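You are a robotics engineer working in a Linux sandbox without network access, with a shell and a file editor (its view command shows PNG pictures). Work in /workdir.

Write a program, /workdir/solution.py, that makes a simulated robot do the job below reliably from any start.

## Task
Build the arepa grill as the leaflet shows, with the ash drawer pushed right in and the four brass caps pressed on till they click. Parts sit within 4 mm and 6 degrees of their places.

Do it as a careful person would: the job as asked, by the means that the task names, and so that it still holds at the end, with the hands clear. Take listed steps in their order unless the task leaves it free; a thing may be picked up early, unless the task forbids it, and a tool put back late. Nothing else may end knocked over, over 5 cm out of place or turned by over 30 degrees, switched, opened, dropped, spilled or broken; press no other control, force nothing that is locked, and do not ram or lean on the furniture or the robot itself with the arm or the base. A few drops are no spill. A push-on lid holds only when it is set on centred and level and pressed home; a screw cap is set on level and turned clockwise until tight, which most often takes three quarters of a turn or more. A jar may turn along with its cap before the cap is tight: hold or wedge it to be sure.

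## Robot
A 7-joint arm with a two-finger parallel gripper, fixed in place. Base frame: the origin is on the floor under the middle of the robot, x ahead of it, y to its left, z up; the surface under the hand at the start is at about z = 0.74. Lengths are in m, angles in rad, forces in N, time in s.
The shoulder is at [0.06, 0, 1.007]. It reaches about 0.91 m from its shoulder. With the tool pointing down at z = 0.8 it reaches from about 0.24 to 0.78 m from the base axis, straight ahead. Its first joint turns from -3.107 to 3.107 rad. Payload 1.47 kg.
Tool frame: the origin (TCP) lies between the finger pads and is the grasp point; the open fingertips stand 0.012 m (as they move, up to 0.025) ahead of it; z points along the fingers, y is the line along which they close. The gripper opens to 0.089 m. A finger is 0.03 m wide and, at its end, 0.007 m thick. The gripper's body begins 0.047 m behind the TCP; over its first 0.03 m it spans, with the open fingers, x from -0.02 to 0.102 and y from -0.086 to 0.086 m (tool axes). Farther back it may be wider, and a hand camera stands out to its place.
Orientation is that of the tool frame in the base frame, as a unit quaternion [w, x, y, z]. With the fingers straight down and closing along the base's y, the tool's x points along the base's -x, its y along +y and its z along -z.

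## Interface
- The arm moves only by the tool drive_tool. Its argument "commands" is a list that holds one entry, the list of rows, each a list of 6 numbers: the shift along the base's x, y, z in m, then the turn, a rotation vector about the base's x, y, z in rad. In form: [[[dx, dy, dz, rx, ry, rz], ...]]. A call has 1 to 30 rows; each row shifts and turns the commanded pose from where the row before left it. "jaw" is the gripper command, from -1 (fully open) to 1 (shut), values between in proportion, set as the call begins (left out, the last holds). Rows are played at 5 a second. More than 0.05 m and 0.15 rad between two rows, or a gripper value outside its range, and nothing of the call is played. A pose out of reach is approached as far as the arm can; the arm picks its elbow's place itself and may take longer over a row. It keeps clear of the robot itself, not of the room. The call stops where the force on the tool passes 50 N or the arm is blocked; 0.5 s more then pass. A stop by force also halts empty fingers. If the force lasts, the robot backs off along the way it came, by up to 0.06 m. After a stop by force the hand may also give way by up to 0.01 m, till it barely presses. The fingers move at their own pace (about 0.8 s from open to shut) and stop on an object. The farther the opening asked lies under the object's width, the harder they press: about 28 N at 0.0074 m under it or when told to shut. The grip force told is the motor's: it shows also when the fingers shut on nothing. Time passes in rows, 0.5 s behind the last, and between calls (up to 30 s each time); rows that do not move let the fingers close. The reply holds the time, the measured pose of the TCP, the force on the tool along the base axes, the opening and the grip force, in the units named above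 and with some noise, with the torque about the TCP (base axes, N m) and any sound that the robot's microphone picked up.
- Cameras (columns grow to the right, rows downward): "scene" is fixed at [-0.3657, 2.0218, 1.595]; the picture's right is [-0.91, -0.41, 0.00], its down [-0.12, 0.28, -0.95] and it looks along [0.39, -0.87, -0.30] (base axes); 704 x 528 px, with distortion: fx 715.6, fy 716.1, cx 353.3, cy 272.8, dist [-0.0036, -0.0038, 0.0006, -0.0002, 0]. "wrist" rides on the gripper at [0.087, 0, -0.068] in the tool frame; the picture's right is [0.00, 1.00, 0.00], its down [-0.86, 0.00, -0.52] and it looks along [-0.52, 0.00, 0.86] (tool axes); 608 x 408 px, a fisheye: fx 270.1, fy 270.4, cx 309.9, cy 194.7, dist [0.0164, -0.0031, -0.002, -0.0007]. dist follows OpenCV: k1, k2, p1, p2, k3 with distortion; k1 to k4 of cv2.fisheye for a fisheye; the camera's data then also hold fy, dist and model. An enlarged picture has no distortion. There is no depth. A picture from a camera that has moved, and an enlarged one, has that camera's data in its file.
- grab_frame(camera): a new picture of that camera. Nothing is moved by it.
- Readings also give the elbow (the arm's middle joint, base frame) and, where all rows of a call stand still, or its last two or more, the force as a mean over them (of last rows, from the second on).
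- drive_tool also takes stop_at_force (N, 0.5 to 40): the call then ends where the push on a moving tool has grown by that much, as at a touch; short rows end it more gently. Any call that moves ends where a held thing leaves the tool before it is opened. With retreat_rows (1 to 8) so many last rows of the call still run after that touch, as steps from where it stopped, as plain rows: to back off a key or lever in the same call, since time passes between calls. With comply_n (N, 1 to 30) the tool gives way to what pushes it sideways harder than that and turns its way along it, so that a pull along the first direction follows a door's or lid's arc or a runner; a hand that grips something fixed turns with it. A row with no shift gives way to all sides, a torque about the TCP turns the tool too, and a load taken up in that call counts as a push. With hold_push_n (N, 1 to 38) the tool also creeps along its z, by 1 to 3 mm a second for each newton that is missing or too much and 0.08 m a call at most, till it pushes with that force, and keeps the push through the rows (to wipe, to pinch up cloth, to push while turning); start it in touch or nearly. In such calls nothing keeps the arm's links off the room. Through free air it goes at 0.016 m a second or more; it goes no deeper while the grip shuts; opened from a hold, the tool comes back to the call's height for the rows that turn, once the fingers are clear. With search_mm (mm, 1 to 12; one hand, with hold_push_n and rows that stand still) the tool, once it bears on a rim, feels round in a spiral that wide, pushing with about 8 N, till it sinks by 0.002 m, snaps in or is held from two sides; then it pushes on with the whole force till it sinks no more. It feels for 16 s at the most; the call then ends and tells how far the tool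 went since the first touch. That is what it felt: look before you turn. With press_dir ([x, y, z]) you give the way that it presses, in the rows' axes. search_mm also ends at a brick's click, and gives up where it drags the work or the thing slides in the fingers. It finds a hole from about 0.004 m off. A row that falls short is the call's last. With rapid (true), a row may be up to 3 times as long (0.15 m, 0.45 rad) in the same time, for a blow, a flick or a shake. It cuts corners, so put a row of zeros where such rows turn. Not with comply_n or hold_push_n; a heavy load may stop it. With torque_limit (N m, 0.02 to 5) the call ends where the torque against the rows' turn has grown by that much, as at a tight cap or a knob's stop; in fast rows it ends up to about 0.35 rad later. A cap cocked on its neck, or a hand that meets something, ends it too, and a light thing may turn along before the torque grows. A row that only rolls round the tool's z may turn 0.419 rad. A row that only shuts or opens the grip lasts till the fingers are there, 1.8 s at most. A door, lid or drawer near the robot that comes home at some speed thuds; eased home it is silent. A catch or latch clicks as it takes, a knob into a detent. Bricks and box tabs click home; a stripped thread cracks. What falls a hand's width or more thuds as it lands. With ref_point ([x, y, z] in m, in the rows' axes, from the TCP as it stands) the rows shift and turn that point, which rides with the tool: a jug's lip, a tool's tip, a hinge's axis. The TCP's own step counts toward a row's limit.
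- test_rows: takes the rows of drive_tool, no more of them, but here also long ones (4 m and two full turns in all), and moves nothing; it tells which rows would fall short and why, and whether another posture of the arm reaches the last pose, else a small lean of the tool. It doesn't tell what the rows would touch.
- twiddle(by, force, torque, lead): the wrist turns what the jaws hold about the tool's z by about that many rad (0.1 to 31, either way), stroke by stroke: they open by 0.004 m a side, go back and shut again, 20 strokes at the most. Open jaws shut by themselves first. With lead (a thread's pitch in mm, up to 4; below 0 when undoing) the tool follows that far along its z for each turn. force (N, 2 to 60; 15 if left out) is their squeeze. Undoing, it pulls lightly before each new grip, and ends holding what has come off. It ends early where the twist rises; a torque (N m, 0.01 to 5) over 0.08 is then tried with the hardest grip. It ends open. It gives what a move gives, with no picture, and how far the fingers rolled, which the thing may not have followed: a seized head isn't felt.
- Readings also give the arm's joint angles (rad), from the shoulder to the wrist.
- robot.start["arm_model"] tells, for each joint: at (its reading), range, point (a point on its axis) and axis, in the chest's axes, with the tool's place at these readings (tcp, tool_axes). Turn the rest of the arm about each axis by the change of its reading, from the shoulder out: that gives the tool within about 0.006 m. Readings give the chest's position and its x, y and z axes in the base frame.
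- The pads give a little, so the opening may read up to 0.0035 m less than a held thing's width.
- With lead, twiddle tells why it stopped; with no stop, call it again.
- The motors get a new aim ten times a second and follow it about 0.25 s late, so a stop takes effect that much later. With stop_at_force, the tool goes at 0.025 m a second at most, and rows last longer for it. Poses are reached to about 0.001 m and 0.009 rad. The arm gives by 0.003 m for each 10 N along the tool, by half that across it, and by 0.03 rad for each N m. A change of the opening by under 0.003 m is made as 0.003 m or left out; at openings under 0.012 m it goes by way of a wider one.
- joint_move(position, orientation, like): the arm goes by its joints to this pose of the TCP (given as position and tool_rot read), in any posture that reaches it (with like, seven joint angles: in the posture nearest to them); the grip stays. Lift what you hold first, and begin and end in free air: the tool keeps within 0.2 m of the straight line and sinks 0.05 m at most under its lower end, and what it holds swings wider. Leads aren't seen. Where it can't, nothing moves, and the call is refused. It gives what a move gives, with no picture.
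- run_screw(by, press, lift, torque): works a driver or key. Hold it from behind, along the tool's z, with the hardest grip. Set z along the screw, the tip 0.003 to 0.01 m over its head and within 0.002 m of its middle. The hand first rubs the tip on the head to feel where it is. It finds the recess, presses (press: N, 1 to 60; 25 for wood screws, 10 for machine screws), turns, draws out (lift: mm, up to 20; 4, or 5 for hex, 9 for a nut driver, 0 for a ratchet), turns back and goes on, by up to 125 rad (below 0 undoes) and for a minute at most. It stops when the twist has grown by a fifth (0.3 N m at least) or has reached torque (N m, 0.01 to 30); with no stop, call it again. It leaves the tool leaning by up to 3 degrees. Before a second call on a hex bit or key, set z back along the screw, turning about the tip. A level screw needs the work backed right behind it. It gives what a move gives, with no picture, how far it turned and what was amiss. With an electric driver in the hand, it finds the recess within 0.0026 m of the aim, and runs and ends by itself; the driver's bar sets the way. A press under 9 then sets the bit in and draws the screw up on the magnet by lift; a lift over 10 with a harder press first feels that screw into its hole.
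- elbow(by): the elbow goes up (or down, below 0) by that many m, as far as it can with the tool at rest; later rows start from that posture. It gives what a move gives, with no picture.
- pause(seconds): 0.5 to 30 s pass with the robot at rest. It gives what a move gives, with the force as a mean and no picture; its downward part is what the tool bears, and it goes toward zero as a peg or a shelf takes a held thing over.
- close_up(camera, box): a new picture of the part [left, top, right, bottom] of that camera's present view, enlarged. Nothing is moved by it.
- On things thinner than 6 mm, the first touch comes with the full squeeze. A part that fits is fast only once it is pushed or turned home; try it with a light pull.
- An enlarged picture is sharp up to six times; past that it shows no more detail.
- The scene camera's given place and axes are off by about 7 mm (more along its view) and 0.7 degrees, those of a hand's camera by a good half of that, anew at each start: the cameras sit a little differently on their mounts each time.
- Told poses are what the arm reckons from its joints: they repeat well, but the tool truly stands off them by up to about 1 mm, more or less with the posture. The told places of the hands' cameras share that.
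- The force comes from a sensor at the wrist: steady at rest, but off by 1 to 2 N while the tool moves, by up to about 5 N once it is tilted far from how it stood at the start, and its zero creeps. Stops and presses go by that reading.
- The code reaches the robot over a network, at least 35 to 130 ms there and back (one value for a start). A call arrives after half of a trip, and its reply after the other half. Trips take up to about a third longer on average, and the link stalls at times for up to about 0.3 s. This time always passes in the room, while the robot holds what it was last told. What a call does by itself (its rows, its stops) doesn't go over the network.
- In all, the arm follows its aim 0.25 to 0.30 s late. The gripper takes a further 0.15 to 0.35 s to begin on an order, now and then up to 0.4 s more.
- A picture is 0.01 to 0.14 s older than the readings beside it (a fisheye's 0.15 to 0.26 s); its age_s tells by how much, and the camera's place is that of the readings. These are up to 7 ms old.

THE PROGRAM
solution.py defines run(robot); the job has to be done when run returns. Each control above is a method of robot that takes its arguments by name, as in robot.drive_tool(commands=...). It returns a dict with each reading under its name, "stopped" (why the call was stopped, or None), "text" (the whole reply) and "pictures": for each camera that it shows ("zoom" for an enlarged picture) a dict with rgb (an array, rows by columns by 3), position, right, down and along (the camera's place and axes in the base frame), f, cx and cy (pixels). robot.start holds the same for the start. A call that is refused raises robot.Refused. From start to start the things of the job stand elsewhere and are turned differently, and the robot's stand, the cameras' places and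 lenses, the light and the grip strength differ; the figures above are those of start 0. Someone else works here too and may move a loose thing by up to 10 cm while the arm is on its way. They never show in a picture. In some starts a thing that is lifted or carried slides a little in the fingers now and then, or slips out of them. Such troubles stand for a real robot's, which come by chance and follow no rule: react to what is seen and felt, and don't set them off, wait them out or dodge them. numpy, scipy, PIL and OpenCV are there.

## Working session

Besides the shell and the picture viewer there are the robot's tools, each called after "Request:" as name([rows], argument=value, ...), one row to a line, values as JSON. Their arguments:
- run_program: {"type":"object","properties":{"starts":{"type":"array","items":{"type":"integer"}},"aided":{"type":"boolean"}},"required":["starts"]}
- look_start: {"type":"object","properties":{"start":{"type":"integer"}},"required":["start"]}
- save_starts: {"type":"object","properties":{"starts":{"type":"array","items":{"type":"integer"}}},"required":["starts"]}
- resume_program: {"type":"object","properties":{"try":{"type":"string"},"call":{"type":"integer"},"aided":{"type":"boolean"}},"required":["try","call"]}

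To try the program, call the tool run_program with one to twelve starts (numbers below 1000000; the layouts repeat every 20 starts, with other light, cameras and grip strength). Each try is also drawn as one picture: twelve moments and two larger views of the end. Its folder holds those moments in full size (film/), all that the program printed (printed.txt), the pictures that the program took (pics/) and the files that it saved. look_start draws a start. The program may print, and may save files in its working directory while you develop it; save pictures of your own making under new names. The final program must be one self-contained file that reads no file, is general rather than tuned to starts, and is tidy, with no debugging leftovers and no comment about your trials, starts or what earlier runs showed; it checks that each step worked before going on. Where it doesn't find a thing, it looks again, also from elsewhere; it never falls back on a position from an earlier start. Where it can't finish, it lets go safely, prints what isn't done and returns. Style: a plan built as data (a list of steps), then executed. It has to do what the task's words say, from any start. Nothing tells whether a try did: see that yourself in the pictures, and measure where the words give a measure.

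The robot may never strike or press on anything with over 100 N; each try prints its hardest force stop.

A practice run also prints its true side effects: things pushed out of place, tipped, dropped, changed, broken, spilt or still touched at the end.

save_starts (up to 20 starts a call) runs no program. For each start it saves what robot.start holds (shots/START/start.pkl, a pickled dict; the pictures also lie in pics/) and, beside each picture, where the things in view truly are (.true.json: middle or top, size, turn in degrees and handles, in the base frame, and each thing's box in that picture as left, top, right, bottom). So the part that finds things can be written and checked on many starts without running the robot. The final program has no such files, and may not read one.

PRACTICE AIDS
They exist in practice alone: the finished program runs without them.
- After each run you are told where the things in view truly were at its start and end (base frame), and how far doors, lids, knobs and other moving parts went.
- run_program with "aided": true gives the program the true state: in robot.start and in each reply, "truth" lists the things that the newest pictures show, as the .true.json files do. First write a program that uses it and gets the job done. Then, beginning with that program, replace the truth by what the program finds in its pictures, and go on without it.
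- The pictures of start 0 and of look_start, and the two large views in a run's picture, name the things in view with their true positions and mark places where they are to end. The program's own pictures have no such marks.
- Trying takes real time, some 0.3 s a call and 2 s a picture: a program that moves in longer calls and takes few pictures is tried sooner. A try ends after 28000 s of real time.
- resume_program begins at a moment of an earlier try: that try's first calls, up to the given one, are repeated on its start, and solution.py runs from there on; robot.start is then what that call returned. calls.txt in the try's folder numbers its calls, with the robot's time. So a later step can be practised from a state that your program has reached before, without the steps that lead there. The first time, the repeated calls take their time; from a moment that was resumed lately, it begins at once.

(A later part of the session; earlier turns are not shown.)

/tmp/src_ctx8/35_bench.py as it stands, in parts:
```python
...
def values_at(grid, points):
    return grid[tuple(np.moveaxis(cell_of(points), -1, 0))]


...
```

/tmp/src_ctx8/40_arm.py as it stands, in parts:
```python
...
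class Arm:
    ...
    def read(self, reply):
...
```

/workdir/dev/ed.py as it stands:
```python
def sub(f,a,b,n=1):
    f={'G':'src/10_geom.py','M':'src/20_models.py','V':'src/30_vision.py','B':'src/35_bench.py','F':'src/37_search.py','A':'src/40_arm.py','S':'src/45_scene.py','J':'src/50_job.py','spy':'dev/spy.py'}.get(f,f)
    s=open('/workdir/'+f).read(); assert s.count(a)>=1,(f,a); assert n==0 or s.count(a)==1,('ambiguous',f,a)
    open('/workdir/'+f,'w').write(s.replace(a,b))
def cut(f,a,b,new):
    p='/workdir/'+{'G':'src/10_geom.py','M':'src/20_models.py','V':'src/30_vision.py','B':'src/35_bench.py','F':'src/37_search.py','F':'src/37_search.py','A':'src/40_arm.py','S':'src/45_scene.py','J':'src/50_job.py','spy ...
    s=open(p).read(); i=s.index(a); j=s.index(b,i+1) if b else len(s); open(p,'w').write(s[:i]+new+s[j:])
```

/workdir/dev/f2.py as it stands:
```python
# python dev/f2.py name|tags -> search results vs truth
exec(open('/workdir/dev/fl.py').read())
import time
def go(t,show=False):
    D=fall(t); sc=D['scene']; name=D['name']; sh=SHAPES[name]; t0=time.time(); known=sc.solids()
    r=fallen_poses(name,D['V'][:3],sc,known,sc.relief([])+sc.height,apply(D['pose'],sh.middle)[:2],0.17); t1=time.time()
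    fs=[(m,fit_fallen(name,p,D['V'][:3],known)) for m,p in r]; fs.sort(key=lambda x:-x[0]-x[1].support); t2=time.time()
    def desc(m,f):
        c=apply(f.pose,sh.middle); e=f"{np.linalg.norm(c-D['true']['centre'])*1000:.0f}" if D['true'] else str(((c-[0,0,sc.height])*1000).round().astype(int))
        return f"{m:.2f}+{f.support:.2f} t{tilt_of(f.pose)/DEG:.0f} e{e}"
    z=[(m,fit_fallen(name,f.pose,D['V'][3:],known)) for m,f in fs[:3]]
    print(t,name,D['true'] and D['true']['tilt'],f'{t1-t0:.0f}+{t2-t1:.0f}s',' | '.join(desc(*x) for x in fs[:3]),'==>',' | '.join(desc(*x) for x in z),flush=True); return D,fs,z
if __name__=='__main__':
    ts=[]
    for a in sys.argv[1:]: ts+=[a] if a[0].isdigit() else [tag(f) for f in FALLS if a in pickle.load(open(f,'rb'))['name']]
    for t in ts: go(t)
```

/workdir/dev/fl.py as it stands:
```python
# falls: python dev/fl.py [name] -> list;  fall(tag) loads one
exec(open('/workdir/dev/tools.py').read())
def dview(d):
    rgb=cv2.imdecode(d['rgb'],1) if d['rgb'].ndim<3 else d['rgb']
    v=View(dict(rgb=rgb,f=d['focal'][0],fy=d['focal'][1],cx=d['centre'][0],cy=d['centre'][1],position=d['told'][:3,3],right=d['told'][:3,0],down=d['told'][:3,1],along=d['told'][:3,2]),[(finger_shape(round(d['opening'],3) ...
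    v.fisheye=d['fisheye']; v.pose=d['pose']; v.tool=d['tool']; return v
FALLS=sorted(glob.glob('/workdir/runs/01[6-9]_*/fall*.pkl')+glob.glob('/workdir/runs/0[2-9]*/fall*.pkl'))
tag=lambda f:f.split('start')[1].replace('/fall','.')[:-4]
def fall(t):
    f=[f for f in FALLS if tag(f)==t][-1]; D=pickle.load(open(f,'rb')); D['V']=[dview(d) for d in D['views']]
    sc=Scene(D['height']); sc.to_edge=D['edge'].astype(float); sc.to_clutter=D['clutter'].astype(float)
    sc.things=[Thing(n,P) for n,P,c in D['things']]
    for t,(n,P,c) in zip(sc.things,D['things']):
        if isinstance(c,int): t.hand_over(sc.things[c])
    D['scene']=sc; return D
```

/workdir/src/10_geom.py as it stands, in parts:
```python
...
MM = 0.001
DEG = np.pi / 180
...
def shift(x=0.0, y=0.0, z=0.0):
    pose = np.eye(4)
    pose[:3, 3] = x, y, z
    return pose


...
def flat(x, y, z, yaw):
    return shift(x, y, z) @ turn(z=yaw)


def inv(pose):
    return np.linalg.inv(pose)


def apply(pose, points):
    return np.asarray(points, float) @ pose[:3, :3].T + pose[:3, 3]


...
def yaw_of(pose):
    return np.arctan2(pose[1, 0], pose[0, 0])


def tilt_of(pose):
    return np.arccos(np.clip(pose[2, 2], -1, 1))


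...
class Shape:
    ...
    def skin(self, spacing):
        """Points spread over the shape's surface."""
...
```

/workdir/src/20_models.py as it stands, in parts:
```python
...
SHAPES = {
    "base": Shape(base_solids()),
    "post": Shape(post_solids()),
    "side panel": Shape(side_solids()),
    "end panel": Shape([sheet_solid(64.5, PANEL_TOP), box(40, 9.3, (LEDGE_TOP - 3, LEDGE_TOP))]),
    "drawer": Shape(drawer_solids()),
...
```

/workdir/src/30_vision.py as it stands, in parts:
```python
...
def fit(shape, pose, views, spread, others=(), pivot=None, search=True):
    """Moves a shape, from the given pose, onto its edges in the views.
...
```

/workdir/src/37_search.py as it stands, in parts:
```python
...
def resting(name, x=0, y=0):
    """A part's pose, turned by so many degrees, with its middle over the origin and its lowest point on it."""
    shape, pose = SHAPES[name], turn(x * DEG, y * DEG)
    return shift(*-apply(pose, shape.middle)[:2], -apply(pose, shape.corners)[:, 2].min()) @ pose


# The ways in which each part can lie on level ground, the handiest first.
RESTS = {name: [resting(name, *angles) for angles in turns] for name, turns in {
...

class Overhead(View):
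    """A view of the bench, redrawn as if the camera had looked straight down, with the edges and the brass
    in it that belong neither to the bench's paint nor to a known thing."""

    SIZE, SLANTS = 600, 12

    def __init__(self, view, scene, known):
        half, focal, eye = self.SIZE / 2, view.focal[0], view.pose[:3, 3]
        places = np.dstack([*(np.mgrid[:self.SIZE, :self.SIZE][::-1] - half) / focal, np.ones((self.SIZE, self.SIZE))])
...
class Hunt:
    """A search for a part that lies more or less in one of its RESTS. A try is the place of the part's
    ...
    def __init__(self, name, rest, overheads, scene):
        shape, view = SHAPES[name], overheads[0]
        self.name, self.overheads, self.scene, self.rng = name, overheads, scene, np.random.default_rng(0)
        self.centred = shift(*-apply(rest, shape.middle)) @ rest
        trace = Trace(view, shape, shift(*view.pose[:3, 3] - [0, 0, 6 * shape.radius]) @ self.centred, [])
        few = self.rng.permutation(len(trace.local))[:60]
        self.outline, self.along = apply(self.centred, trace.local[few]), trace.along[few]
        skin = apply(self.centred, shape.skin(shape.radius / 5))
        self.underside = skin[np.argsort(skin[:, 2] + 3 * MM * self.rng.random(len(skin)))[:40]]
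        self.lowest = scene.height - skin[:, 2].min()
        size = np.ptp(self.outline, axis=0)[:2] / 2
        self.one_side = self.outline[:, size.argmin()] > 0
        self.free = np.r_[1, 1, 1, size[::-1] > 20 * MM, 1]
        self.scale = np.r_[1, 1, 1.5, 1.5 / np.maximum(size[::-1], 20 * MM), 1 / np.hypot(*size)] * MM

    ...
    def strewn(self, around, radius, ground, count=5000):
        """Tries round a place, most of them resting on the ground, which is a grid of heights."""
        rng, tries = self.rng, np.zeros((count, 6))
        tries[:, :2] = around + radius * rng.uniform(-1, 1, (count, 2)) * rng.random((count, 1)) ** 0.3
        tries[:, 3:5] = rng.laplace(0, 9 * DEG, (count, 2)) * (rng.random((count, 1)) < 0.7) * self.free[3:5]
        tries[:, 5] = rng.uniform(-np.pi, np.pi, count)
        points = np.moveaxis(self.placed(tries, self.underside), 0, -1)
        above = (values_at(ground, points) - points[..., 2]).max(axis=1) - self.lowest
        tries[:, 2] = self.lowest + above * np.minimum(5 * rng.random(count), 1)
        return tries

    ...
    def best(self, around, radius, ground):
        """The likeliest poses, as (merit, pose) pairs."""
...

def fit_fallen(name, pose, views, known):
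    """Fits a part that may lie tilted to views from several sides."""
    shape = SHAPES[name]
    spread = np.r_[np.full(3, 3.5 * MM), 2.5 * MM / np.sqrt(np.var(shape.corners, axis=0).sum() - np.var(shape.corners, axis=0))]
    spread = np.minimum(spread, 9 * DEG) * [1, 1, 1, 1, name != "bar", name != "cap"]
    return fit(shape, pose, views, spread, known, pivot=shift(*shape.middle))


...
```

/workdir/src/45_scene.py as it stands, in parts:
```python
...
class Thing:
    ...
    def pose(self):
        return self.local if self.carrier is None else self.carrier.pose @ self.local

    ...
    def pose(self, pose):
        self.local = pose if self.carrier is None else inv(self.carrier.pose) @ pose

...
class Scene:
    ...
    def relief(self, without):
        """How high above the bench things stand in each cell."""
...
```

```bash
cd /workdir; python - <<'EOF'
exec(open('/workdir/dev/ed.py').read())
cut('F','# The ways in which each','class Overhead','''# The ways in which each part comes to lie on level ground, the handiest first.
RESTS = {name: [resting(name, *angles) for angles in turns] for name, turns in {
    "post": [(0, 90)], "side panel": [(90, 0)], "end panel": [(90, 0)], "drawer": [(0, 0)], "grate": [(0, 0)],
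    "bar": [(0, 0)], "cap": [(0, 0), (0, 90), (0, 180)]}.items()}


def level_axes(shape, pose):
    """A frame within a posed shape: at its middle, with the base frame's axes."""
    return inv(pose) @ shift(*apply(pose, shape.middle))


''')
cut('F','def fit_fallen(',None,'''def fit_fallen(name, pose, views, known, ground):
    """Fits a part to views from several sides: lying level on the ground, unless it plainly fits better otherwise."""
    shape, spans = SHAPES[name], np.var(SHAPES[name].corners, axis=0)
    turns = np.minimum(2.5 * MM / np.sqrt(spans.sum() - spans), 9 * DEG) * [1, name != "bar", name != "cap"]
    free = fit(shape, pose, views, np.r_[np.full(3, 3.5 * MM), turns], known, pivot=shift(*shape.middle))
    free = free._replace(support=free.support - 0.08)
    askew = min((free.pose @ inv(rest) for rest in RESTS[name]), key=tilt_of)
    if tilt_of(askew) > 20 * DEG:
        return free
    middle = apply(free.pose, shape.middle)
    height = np.percentile(values_at(ground, apply(free.pose, shape.skin(shape.radius / 5))), 70)
    level = flat(*middle[:2], height, yaw_of(askew)) @ inv(askew) @ free.pose
    level = fit(shape, level, views, [3 * MM, 3 * MM, 0.5 * MM, 0, 0, 2 * DEG], known, pivot=level_axes(shape, level))
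    return max(level, free, key=lambda found: found.support)


def fallen_poses(name, views, scene, known, ground, around, radius):
    """The likeliest poses of a part that has come to rest round a place, as (merit, pose) pairs."""
    overheads = [Overhead(view, scene, known) for view in views]
    return [pair for rest in RESTS[name] for pair in Hunt(name, rest, overheads, scene).best(around, radius, ground)[:8]]
''')
sub('F',"self.free = np.r_[1, 1, 1, size[::-1] > 20 * MM, 1]","self.free = np.r_[1, 1, 1, size[::-1] > 20 * MM, name != \"cap\" or abs(rest[2, 2]) < 0.5]")
sub('F',"tries[:, 5] = rng.uniform(-np.pi, np.pi, count)","tries[:, 5] = rng.uniform(-np.pi, np.pi, count) * self.free[5]")
sub('dev/f2.py',"r=fallen_poses(name,D['V'][:3],sc,known,sc.relief([])+sc.height,","G=sc.relief([])+sc.height; r=fallen_poses(name,D['V'][:3],sc,known,G,")
sub('dev/f2.py',"D['V'][:3],known))","D['V'][:3],known,G))")
sub('dev/f2.py',"z=[(m,fit_fallen(name,f.pose,D['V'][3:],known)) for m,f in fs[:3]]","z=[(m,fit_fallen(name,f.pose,D['V'][3:],known,G)) for m,f in fs if np.linalg.norm(apply(f.pose,sh.middle)-apply(fs[0][1].pose,sh.middle))<.03]; z.sort(key=lambda x:-x[1].support); z=[x for i,x in enumerate(z) if all(x[1].pose[:3,2]@y[1].pose[:3,2]<.9 for y in z[:i])][:3]")
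sub('dev/f2.py',"for x in fs[:3]),'==>'","for x in fs[:1]),'==>'")
EOF
export OMP_NUM_THREADS=1 OPENBLAS_NUM_THREADS=1; (python dev/f2.py 44.01 44.02 46.02 53.02 53.03 56.01 58.01 58.02 58.04 drawer grate 42.02 46.08 58.08 47.01 47.02 43.01 50.01 53.07 40.01 > /tmp/a.txt 2>&1 &  python dev/f2.py cap > /tmp/b.txt 2>&1; wait); cat /tmp/a.txt /tmp/b.txt
```

```text
44.01 post 93 5+1s 0.38+0.68 t94 e6 ==> 0.28+0.48 t93 e5 | 0.29+0.41 t90 e16
44.02 post 95 5+1s 0.36+0.72 t90 e5 ==> 0.36+0.52 t96 e4 | 0.28+0.44 t90 e17
46.02 post 84 5+1s 0.50+0.75 t90 e5 ==> 0.50+0.73 t84 e1 | 0.38+0.55 t90 e12
53.02 post 90 6+2s 0.35+0.62 t90 e1 ==> 0.22+0.64 t90 e1 | 0.28+0.54 t90 e11
53.03 post 90 5+1s 0.43+0.76 t90 e1 ==> 0.34+0.63 t90 e1 | 0.31+0.52 t90 e13
56.01 post 90 5+1s 0.42+0.69 t92 e4 ==> 0.42+0.74 t90 e0 | 0.27+0.61 t90 e12
58.01 post 90 5+2s 0.33+0.76 t90 e2 ==> 0.22+0.86 t90 e0 | 0.22+0.71 t90 e12
58.02 post 113 5+1s 0.45+0.70 t112 e1 ==> 0.45+0.74 t113 e1 | 0.39+0.55 t67 e12
58.04 post 90 5+1s 0.48+0.76 t90 e1 ==> 0.39+0.78 t90 e1 | 0.40+0.65 t90 e13
44.07 drawer 17 5+2s 0.36+0.55 t18 e3 ==> 0.36+0.53 t17 e3
56.07 drawer 13 5+2s 0.41+0.54 t12 e2 ==> 0.41+0.54 t13 e1
44.08 grate 18 6+2s 0.25+0.50 t16 e2 ==> 0.25+0.46 t17 e3
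56.08 grate 15 7+3s 0.33+0.51 t15 e1 ==> 0.18+0.63 t15 e0
42.02 bar 114 4+1s 0.30+0.50 t0 e7 ==> 0.30+0.50 t0 e6
46.08 bar 39 4+1s 0.33+0.49 t0 e6 ==> 0.29+0.49 t0 e3
58.08 bar 21 4+1s 0.33+0.64 t0 e8 ==> 0.33+0.48 t0 e4
47.01 bar 13 5+1s 0.25+0.58 t0 e6 ==> 0.25+0.55 t0 e4
47.02 bar 167 4+1s 0.28+0.88 t0 e8 ==> 0.29+0.58 t0 e3
43.01 bar 47 4+1s 0.34+0.54 t0 e4 ==> 0.34+0.76 t0 e1
50.01 bar 48 5+2s 0.40+0.50 t13 e4 ==> 0.40+0.67 t9 e2
53.07 bar 11 4+1s 0.38+0.48 t0 e8 ==> 0.38+0.59 t0 e1
40.01 bar 28 5+1s 0.31+0.63 t18 e2 ==> 0.31+0.62 t17 e1
40.04 cap None 14+4s 0.62+0.69 t6 e[652  74  73] ==> 0.24+0.85 t0 e[650  73  77] | 0.34+0.72 t180 e[650  73  72] | 0.51+0.44 t94 e[657  85  78]
40.05 cap None 15+4s 0.83+0.72 t0 e[ 572 -162    9] ==> 0.55+0.89 t0 e[ 571 -162    9] | 0.27+0.70 t178 e[ 571 -162    3] | 0.51+0.42 t66 e[ 570 -162    7]
40.06 cap None 14+4s 0.80+0.75 t0 e[ 572 -162    9] ==> 0.80+0.90 t0 e[ 571 -162    9] | 0.45+0.76 t179 e[ 571 -162    3] | 0.53+0.51 t54 e[ 569 -161    8]
40.07 cap None 14+3s 0.80+0.78 t0 e[ 572 -162    9] ==> 0.80+0.86 t0 e[ 571 -162    9] | 0.46+0.76 t178 e[ 571 -162    3] | 0.53+0.46 t90 e[ 574 -163   14]
42.04 cap None 14+4s 0.66+0.67 t0 e[ 315 -191    9] ==> 0.22+0.76 t0 e[ 314 -192    9] | 0.20+0.69 t178 e[ 314 -192    3] | 0.46+0.49 t60 e[ 317 -192    8]
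42.05 cap None 14+3s 0.38+0.98 t0 e[ 641 -211    9] ==> 0.36+0.85 t180 e[ 639 -212    9] | 0.38+0.85 t0 e[ 639 -212    9] | 0.26+0.45 t90 e[ 641 -216   14]
42.06 cap None 11+3s 0.84+0.78 t9 e[ 432 -136   12] ==> 0.30+0.75 t180 e[ 432 -136    8] | 0.30+0.69 t3 e[ 432 -136   14] | 0.48+0.43 t63 e[ 434 -137   13]
43.04 cap None 13+6s 0.45+0.69 t90 e[538  44  83] ==> 0.48+0.70 t90 e[543  41  83] | 0.45+0.65 t90 e[538  44  83] | 0.38+0.34 t0 e[538  46  78]
43.05 cap None 11+2s 0.76+0.85 t0 e[ 411 -288    9] ==> 0.28+0.87 t0 e[ 410 -288    9] | 0.70+0.76 t179 e[ 411 -288    4] | 0.50+0.50 t90 e[ 414 -289   14]
46.09 cap None 13+2s 0.72+0.74 t11 e[458 -33   7] ==> 0.45+0.88 t0 e[455 -34   9] | 0.62+0.78 t178 e[455 -34   3] | 0.46+0.48 t90 e[459 -32  14]
46.10 cap None 12+2s 0.65+0.74 t9 e[457 -33   2] ==> 0.60+0.78 t175 e[454 -33   4] | 0.42+0.74 t0 e[455 -34   9]
47.04 cap None 12+3s 0.35+0.49 t84 e[554 -76  83] ==> 0.33+0.58 t90 e[556 -83  83] | 0.35+0.49 t92 e[555 -78  83] | 0.34+0.30 t13 e[554 -81  77]
50.04 cap None 12+2s 0.15+0.88 t3 e[ 493 -128    8] ==> 0.15+0.87 t2 e[ 493 -128    9] | 0.12+0.84 t178 e[ 493 -128    3]
50.06 cap None 10+2s 0.84+0.76 t0 e[ 424 -123    9] ==> 0.84+0.84 t0 e[ 424 -123    9] | 0.49+0.75 t179 e[ 424 -124    4] | 0.55+0.48 t56 e[ 427 -123   11]
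58.10 cap None 13+2s 0.68+0.72 t0 e[470 114   9] ==> 0.21+0.91 t0 e[471 113   9] | 0.16+0.81 t179 e[471 113   4] | 0.42+0.57 t48 e[473 113  10]
```

```bash
cd /workdir && wc -l src/*.py && cat mk.sh && cat dev/ed.py
```

```text
  176 src/10_geom.py
  137 src/20_models.py
  220 src/30_vision.py
  151 src/35_bench.py
  155 src/37_search.py
  164 src/40_arm.py
  304 src/45_scene.py
  505 src/50_job.py
 1812 total
#!/bin/sh
# ./mk.sh -> dev build with logging; ./mk.sh final -> clean build
cd /workdir; if [ "$1" = final ]; then cat src/*.py > solution.py; else cat src/*.py dev/spy.py $1 > solution.py; fi; python -m py_compile solution.py
def sub(f,a,b,n=1):
    f={'G':'src/10_geom.py','M':'src/20_models.py','V':'src/30_vision.py','B':'src/35_bench.py','F':'src/37_search.py','A':'src/40_arm.py','S':'src/45_scene.py','J':'src/50_job.py','spy':'dev/spy.py'}.get(f,f)
    s=open('/workdir/'+f).read(); assert s.count(a)>=1,(f,a); assert n==0 or s.count(a)==1,('ambiguous',f,a)
    open('/workdir/'+f,'w').write(s.replace(a,b))
def cut(f,a,b,new):
    p='/workdir/'+{'G':'src/10_geom.py','M':'src/20_models.py','V':'src/30_vision.py','B':'src/35_bench.py','F':'src/37_search.py','F':'src/37_search.py','A':'src/40_arm.py','S':'src/45_scene.py','J':'src/50_job.py','spy':'dev/spy.py'}.get(f,f)
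    s=open(p).read(); i=s.index(a); j=s.index(b,i+1) if b else len(s); open(p,'w').write(s[:i]+new+s[j:])
```

```bash
cd /workdir && cat src/45_scene.py
```

```text
# ------------------------------------------------------------------------------- what is known

class Thing:
    """A part or a fixture. Its pose is kept relative to what carries it, if anything does."""

    def __init__(self, name, pose, carrier=None):
        self.name, self.shape, self.carrier = name, SHAPES[name], carrier
        self.pose = pose

    @property
    def pose(self):
        return self.local if self.carrier is None else self.carrier.pose @ self.local

    @pose.setter
    def pose(self, pose):
        self.local = pose if self.carrier is None else inv(self.carrier.pose) @ pose

    def hand_over(self, carrier):
        pose, self.carrier = self.pose, carrier
        self.pose = pose

    def corners(self):
        return apply(self.pose, self.shape.corners)


class Scene:
    """The things of the job, the bench's top, and the clutter that has to be left alone."""

    def __init__(self, height):
        self.height, self.things = height, []
        self.to_edge = self.to_clutter = np.ones(GRID.shape[:2])

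    def named(self, *names):
        return [thing for thing in self.things if thing.name in names]

    def group(self, thing):
        """A thing and all that it carries."""
        return [other for other in self.things if thing in (other, other.carrier)]

    def group_shape(self, thing):
        return loaded_shape(thing.name, [(other.name, other.local) for other in self.things if other.carrier is thing])

    def solids(self, without=()):
        return [(thing.shape, thing.pose) for thing in self.things if thing not in without]

    def cover(self, things):
        return np.any([np.zeros(GRID.shape[:2], bool)] + [footprint(t.shape, t.pose) for t in things], axis=0)

    def clutter_heights(self):
        return np.clip(0.08 - 2 * self.to_clutter, 0.08, 0.22)

    def relief(self, without):
        """How high above the bench things stand in each cell."""
        heights = np.where(self.to_clutter < 0, self.clutter_heights(), 0).astype(np.float32)
        for shape, pose in self.solids(without):
            for solid in (apply(pose, solid) for solid in shape.solids):
                under = filled(heights.shape, cell_of(solid))
                heights[under] = np.maximum(heights[under], solid[:, 2].max() - self.height)
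        return heights

    def room(self, tool, opening, solids):
        """How much room the hand has to spare among the solids, the clutter and the bench."""
        points, needed = hand_points(round(opening, 3))
        points = apply(tool, points)
        above = points[:, 2] - self.height
        aside, over = values_at(self.to_clutter, points) - 10 * MM, above - values_at(self.clutter_heights(), points)
        gaps = np.minimum(above, np.maximum(aside, over))
        for shape, pose in solids:
            local = apply(inv(pose), points)
            near = np.flatnonzero(shape.beside(local, 20 * MM))
            gaps[near] = np.minimum(gaps[near], shape.distance(local[near]))
        return (gaps - needed).min()


# ---------------------------------------------------------------------------------------- grips

# pose: the tool's pose in the part. entry: the same as the fingers go in and out.
Grip = namedtuple("Grip", "cost pose entry width opening")


def grips(point, yaws, width, opening, leans=(0,), cost=0.0):
    """Grips with the fingertips at a point of a part; millimetres and degrees."""
    poses = [(lean, hand(np.array(point) * MM, yaw * DEG, lean * DEG) @ shift(z=-fingertip(width * MM)))
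             for yaw in yaws for lean in leans]
    return [Grip(cost + abs(lean) / 30, pose, pose, width * MM, opening * MM) for lean, pose in poses]


def face_grips():
    """Grips on the faces of a panel. Those that lean along the panel reach a little farther."""
    return [grip for yaw, (lean, depth) in itertools.product((0, 180), ((0, 32), (25, 24), (45, 15)))
            for grip in grips((25 * np.sin(lean * DEG) * np.cos(yaw * DEG), 0, PANEL_TOP - depth), [yaw], 3, 26, [lean])]


def tooth_grips():
    """Grips on the middle tooth of a side panel. They can lean across the panel, and so reach farthest."""
    return [grip for lean in (15, 25, 35)
            for grip in grips((0, 0, NOTCH_FLOOR + 1 + 1.5 * np.tan(lean * DEG)), (90, 270), 19, 23, [lean], 1.5)]


def wall_grips():
    """Grips on the drawer's walls; they do to carry it, but not to slide it in."""
    walls = [((0, DRAWER_BACK - 1.3), 0, 1.0), ((0, DRAWER_FRONT + 1.3), 0, 1.0), ((73.5, 14), 90, 0.8), ((-73.5, 14), 90, 0.8)]
    found = []
    for (middle, along, length), side, lean, offset in itertools.product(walls, (0, 180), (0, 20, 35, 48), (0, 20, 42)):
        yaw = (along + side) * DEG
        x, y = np.array(middle) + (12 - offset * length) * np.array([np.cos(yaw), np.sin(yaw)])
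        found += grips((x, y, 4.5 + 15 * np.sin(lean * DEG)), [along + side], 2.6, 26, [lean], 0.5 + offset / 25)
    return found


def rib_grips(sense):
    """Grips on the ribs of the base. A pinch does to slide it (sense 0) but not to turn it; for that the
    fingers stay apart, and bear on the rib from either side like a spanner."""
    found = []
    for middle, along, width in (((0, STOP_Y), 0, 5), ((RAIL_X, 0), 90, 7.2), ((-RAIL_X, 0), 90, 7.2)):
        for yaw, offset in itertools.product((along, along + 180), [0] if sense else range(-40, 41, 20)):
            point = apply(flat(*middle, PLATE_TOP + 2, along * DEG), [offset, 0, 0])
            if sense:
                bearing_on, loose = grips(point, (yaw + 62 * sense, yaw + 48 * sense), 70, 70)
                found.append(bearing_on._replace(entry=loose.pose))
            else:
                found += grips(point, [yaw], width, 26)
    return found


# grips: those with which the part can be put in its place. turns: the yaws that leave it looking the
# same. mouth: how far above its seat it meets the grill. play: how far above its seat it may be let
# go. lift: how far it is drawn out of its packing.
Kind = namedtuple("Kind", "grips turns mouth play lift")
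QUARTERS, HALVES, TWELFTHS = range(0, 360, 90), (0, 180), range(0, 360, 30)
KINDS = {
    "post": Kind(grips((0, 0, 78), QUARTERS, 22, 42), QUARTERS, 20 * MM, 9 * MM, 25 * MM),
    "side panel": Kind(face_grips() + tooth_grips(), HALVES, 95 * MM, 12 * MM, 25 * MM),
    "end panel": Kind(face_grips(), HALVES, 95 * MM, 12 * MM, 25 * MM),
    "drawer": Kind(grips((0, KNOB_Y - 5, 7.5), [-90], 30, 50, (-18,)), [0], 10 * MM, 25 * MM, 10 * MM),
    "grate": Kind(grips((0, 0, 22), (90, 270), 11.4, 40, (0, 20)), HALVES, 67 * MM, 12 * MM, 10 * MM),
    "bar": Kind(grips((0, 0, -4.5), (90, 270), 9.8, 18, (0, 18)), HALVES, 10 * MM, 5.5 * MM, 15 * MM),
    "cap": Kind(grips((0, 0, 3), TWELFTHS, 28, 48), TWELFTHS, 8 * MM, 6.5 * MM, 10 * MM),
}
CARRYING_GRIPS = {name: kind.grips for name, kind in KINDS.items()} | {"drawer": KINDS["drawer"].grips + wall_grips()}
BACK_OFF = shift(z=-58 * MM)


def usable(scene, grip, tool, solids, rise):
    """Whether the hand can come to a pose, work there, and rise from it."""
    return (all(within_reach(pose) for pose in (tool, tool @ BACK_OFF, shift(z=rise) @ tool))
            and scene.room(tool, grip.opening, solids) > 0)


def choose_grip(scene, part, choices, goals, start=None):
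    """The best grip that serves where the part is and at one of the goals, with that goal; or None."""
    kind, others = KINDS[part.name], scene.solids(without=[part])
    start = part.pose if start is None else start
    pairs = [(grip.cost + 0.3 * abs(wrist_roll(start @ grip.pose)) + 0.3 * abs(wrist_roll(goal @ grip.pose)), i, j)
             for i, grip in enumerate(choices) if within_reach(start @ grip.pose) for j, goal in enumerate(goals)]
    ruled_out = set()
    for _, i, j in sorted(pairs):
        grip, goal = choices[i], goals[j]
        if i in ruled_out or not usable(scene, grip, start @ grip.pose, [*others, (part.shape, start)], kind.lift):
            ruled_out.add(i)
        elif usable(scene, grip, goal @ grip.pose, [*others, (part.shape, goal)], kind.mouth + 20 * MM):
            return grip, goal
    return None


# ------------------------------------------------------------------------- room on the bench

COARSE = GRID[::2, ::2]


def lattice(x, y, spacing=12):
    """Points that fill a rectangle, given as for box()."""
    (x0, y0, _), (x1, y1, _) = box(x, y, 0)[[0, -1]]
    xs, ys = (np.linspace(a, b, int((b - a) / spacing) + 2) for a, b in ((x0, x1), (y0, y1)))
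    return MM * np.array([(x, y, 0) for x in xs for y in ys])


def least_under(field, points, yaws):
    """For each yaw and each coarse cell: the field's least value under the points, laid there."""
    field, result = field[::2, ::2].astype(np.float32), []
    for yaw in yaws:
        cells = np.rint(apply(turn(z=yaw), points)[:, :2] / (2 * CELL)).astype(int)
        kernel = np.zeros([2 * np.abs(cells).max() + 1] * 2, np.uint8)
        kernel[tuple((cells + len(kernel) // 2).T)] = 1
        result.append(cv2.erode(field, kernel))
    return np.array(result)


def free_spots(scene, part, kept_free):
    """Poses in which a part can lie on the bench with room round it, the nearest first."""
    others = [thing for thing in scene.things if thing is not part]
    field = np.minimum.reduce([distance_from(scene.cover(others)), distance_from(kept_free) + 15 * MM,
                               scene.to_clutter - 15 * MM, scene.to_edge + 10 * MM])
    low, high = part.shape.corners.min(axis=0) / MM, part.shape.corners.max(axis=0) / MM
    yaws = yaw_of(part.pose) + (np.zeros(1) if part.name == "cap" else np.array(TWELFTHS) * DEG)
    room = least_under(field, lattice((low[0], high[0]), (low[1], high[1])), yaws)[:, ::4, ::4]
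    places = COARSE[::4, ::4]
    out = np.linalg.norm(places - SHOULDER[:2], axis=2)
    cost = (np.linalg.norm(places - part.pose[:2, 3], axis=2) + 0.05 * np.abs(wrap(yaws - yaws[0]))[:, None, None]
            + 10 * np.maximum(45 * MM - room, 0) + 3 * np.maximum(out - 0.58, 0))
    spots = np.argwhere((room > 10 * MM) & (out > 0.28) & (out < 0.78))
    return [flat(*places[i, j], scene.height, yaws[k]) for k, i, j in spots[np.argsort(cost[tuple(spots.T)])]]


BASE_AREA = lattice(125, 90)
LANE_AREA = lattice(78, (-245, -90))
DRAWER_SEAT = part_pose(0, STOP_Y - 2.5 - DRAWER_BACK, PLATE_TOP)
DRAWER_RUN = 145 * MM


def workable(base, spare=0):
    """Whether the arm reaches all of the grill, and can slide the drawer in, with the base so posed."""
    knob = base @ DRAWER_SEAT @ KINDS["drawer"].grips[0].pose
    entry = base @ shift(y=-DRAWER_RUN, z=0.06) @ DRAWER_SEAT @ KINDS["drawer"].grips[0].pose
    corners = apply(base, box(SOCKET_X, SOCKET_Y, (240, 240))[::2] * MM)
    return (max(abs(wrist_roll(knob)), abs(wrist_roll(entry))) < (160 - 10 * spare) * DEG
            and 0.17 + 0.02 * spare < stretch(entry) < 0.6
            and all(stretch(hand(corner, 0)) < 0.62 - 0.02 * spare for corner in corners))


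SENSES = (None, 0, 1, -1)


def shortest_ways(allowed, toll, start):
    """The cost of the way from start to each allowed (yaw, x, y) cell, and the node before each node.

    Each cell has a node for each of the SENSES: let go, being slid, being turned left, or right."""
    count = len(toll)
    nodes, cells = np.full(allowed.shape, -1, np.int32), np.arange(count, dtype=np.int32)
    nodes[allowed] = cells
    ends = np.tile(cells[:, None], (len(SENSES), 1, 10))
    lengths = np.full(ends.shape, 0.1)
    for layer, sense in list(enumerate(SENSES))[1:]:
        ends[0, :, layer] += layer * count
        for link, move in enumerate(itertools.product([sense], (-1, 0, 1), (-1, 0, 1))):
            end = np.roll(nodes, np.negative(move), axis=(0, 1, 2))[allowed]
            end = np.where(end < 0, cells, end)
            ends[layer, :, link] = layer * count + end
            lengths[layer, :, link] = np.linalg.norm(np.multiply(move, (8, 5, 5))) * MM * toll[end]
    graph = sparse.csr_matrix((lengths.ravel(), ends.ravel(), np.arange(0, ends.size + 1, 10, dtype=np.int32)))
    way, before = csgraph.dijkstra(graph, indices=nodes[start], return_predecessors=True)
    return way[:count], before


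def base_route(scene):
    """The legs, each a sense and a list of poses, by which the base is brought to where it can be built
    up with the drawer's lane free.

    The route keeps off what is fixed. Caps and the grate are gone round where that is cheap."""
    base = scene.named("base")[0]
    about = [thing for thing in scene.things if thing not in scene.group(base)]
    yaws = yaw_of(base.pose) + np.arange(0, 360, 5) * DEG
    fixed = scene.cover([thing for thing in about if thing.name not in ("cap", "grate")])
    fixed = np.minimum(distance_from(fixed), scene.to_clutter - 10 * MM)
    grate = distance_from(scene.cover([thing for thing in about if thing.name == "grate"]))
    room, inland = least_under(fixed, BASE_AREA, yaws), scene.to_edge[::2, ::2]
    start = (0, *np.rint((base.pose[:2, 3] - COARSE[0, 0]) / (2 * CELL)).astype(int))
    allowed = ((room > min(room[start], 3 * MM) - 3 * MM) & (inland > min(0.09, inland[start[1:]] - 5 * MM))
               & (np.linalg.norm(COARSE - base.pose[:2, 3], axis=2) < 0.22))
    k, i, j = np.nonzero(allowed)
    places, angles = COARSE[i, j] - COARSE[start[1:]] + base.pose[:2, 3], yaws[k]

    def lack(field, area, wanted):
        return np.clip(1 - least_under(field, area, yaws)[allowed] / wanted, 0, 1) ** 2

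    def caps_near(area, wanted):
        count = 0
        for cap in (thing for thing in about if thing.name == "cap"):
            local = ((cap.pose[:2, 3] - places) @ [1, 1j]) * np.exp(-1j * angles)
            local = np.column_stack([local.real, local.imag])
            gap = np.linalg.norm(local - np.clip(local, area[0, :2], area[-1, :2]), axis=1)
            count = count + np.clip((wanted - gap) / (12 * MM) + 1, 0, 1)
        return count

    toll = (1 + 25 * np.clip(1 - room[allowed] / 0.02, 0, 1.5) ** 2 + 6 * caps_near(BASE_AREA, 0.022)
            + 8 * lack(grate, BASE_AREA, 0.02))
    way, before = shortest_ways(allowed, toll, start)
    unfit = (6 * lack(fixed, BASE_AREA, 0.025) + 12 * lack(fixed, LANE_AREA, 0.025)
             + 8 * lack(scene.to_clutter, BASE_AREA, 0.04) + 6 * lack(scene.to_edge, BASE_AREA, 0.015)
             + 0.5 * (caps_near(BASE_AREA, 0.056) + caps_near(LANE_AREA, 0.022))
             + lack(grate, BASE_AREA, 0.02) + lack(grate, LANE_AREA, 0.02) + 0.5 * (way > 0))
    goals = np.flatnonzero((np.abs(wrap(angles + 90 * DEG)) < 70 * DEG) & np.isfinite(way))
    for node in goals[np.argsort((way + unfit)[goals])]:
        if workable(flat(*places[node], scene.height, angles[node]), spare=way[node] > 0):
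            path, legs = [node], []
            while before[path[0]] >= 0:
                path.insert(0, before[path[0]])
            for sense, leg in itertools.groupby(path, lambda node: SENSES[node // len(way)]):
                cells = np.array(list(leg)) % len(way)
                steps = np.pad(np.column_stack([places[cells], np.unwrap(angles[cells])]), ((2, 2), (0, 0)), mode="edge")
                steps = ndimage.gaussian_filter1d(steps, 1.2, axis=0)
                legs.append((sense, [flat(x, y, scene.height, yaw) for x, y, yaw in steps]))
            return legs[1::2]
    raise Trouble("there is no room to build the grill")


def working_area(route):
    """The cells that the base sweeps along some poses, and those that the hand needs round the last."""
    def area(pose, points):
        return filled(GRID.shape[:2], cell_of(apply(pose, points)))

    swept = grown(np.any([area(pose, BASE_AREA) for pose in route], axis=0) | area(route[-1], LANE_AREA), 12 * MM)
    return swept, grown(area(route[-1], BASE_AREA), 40 * MM)
```

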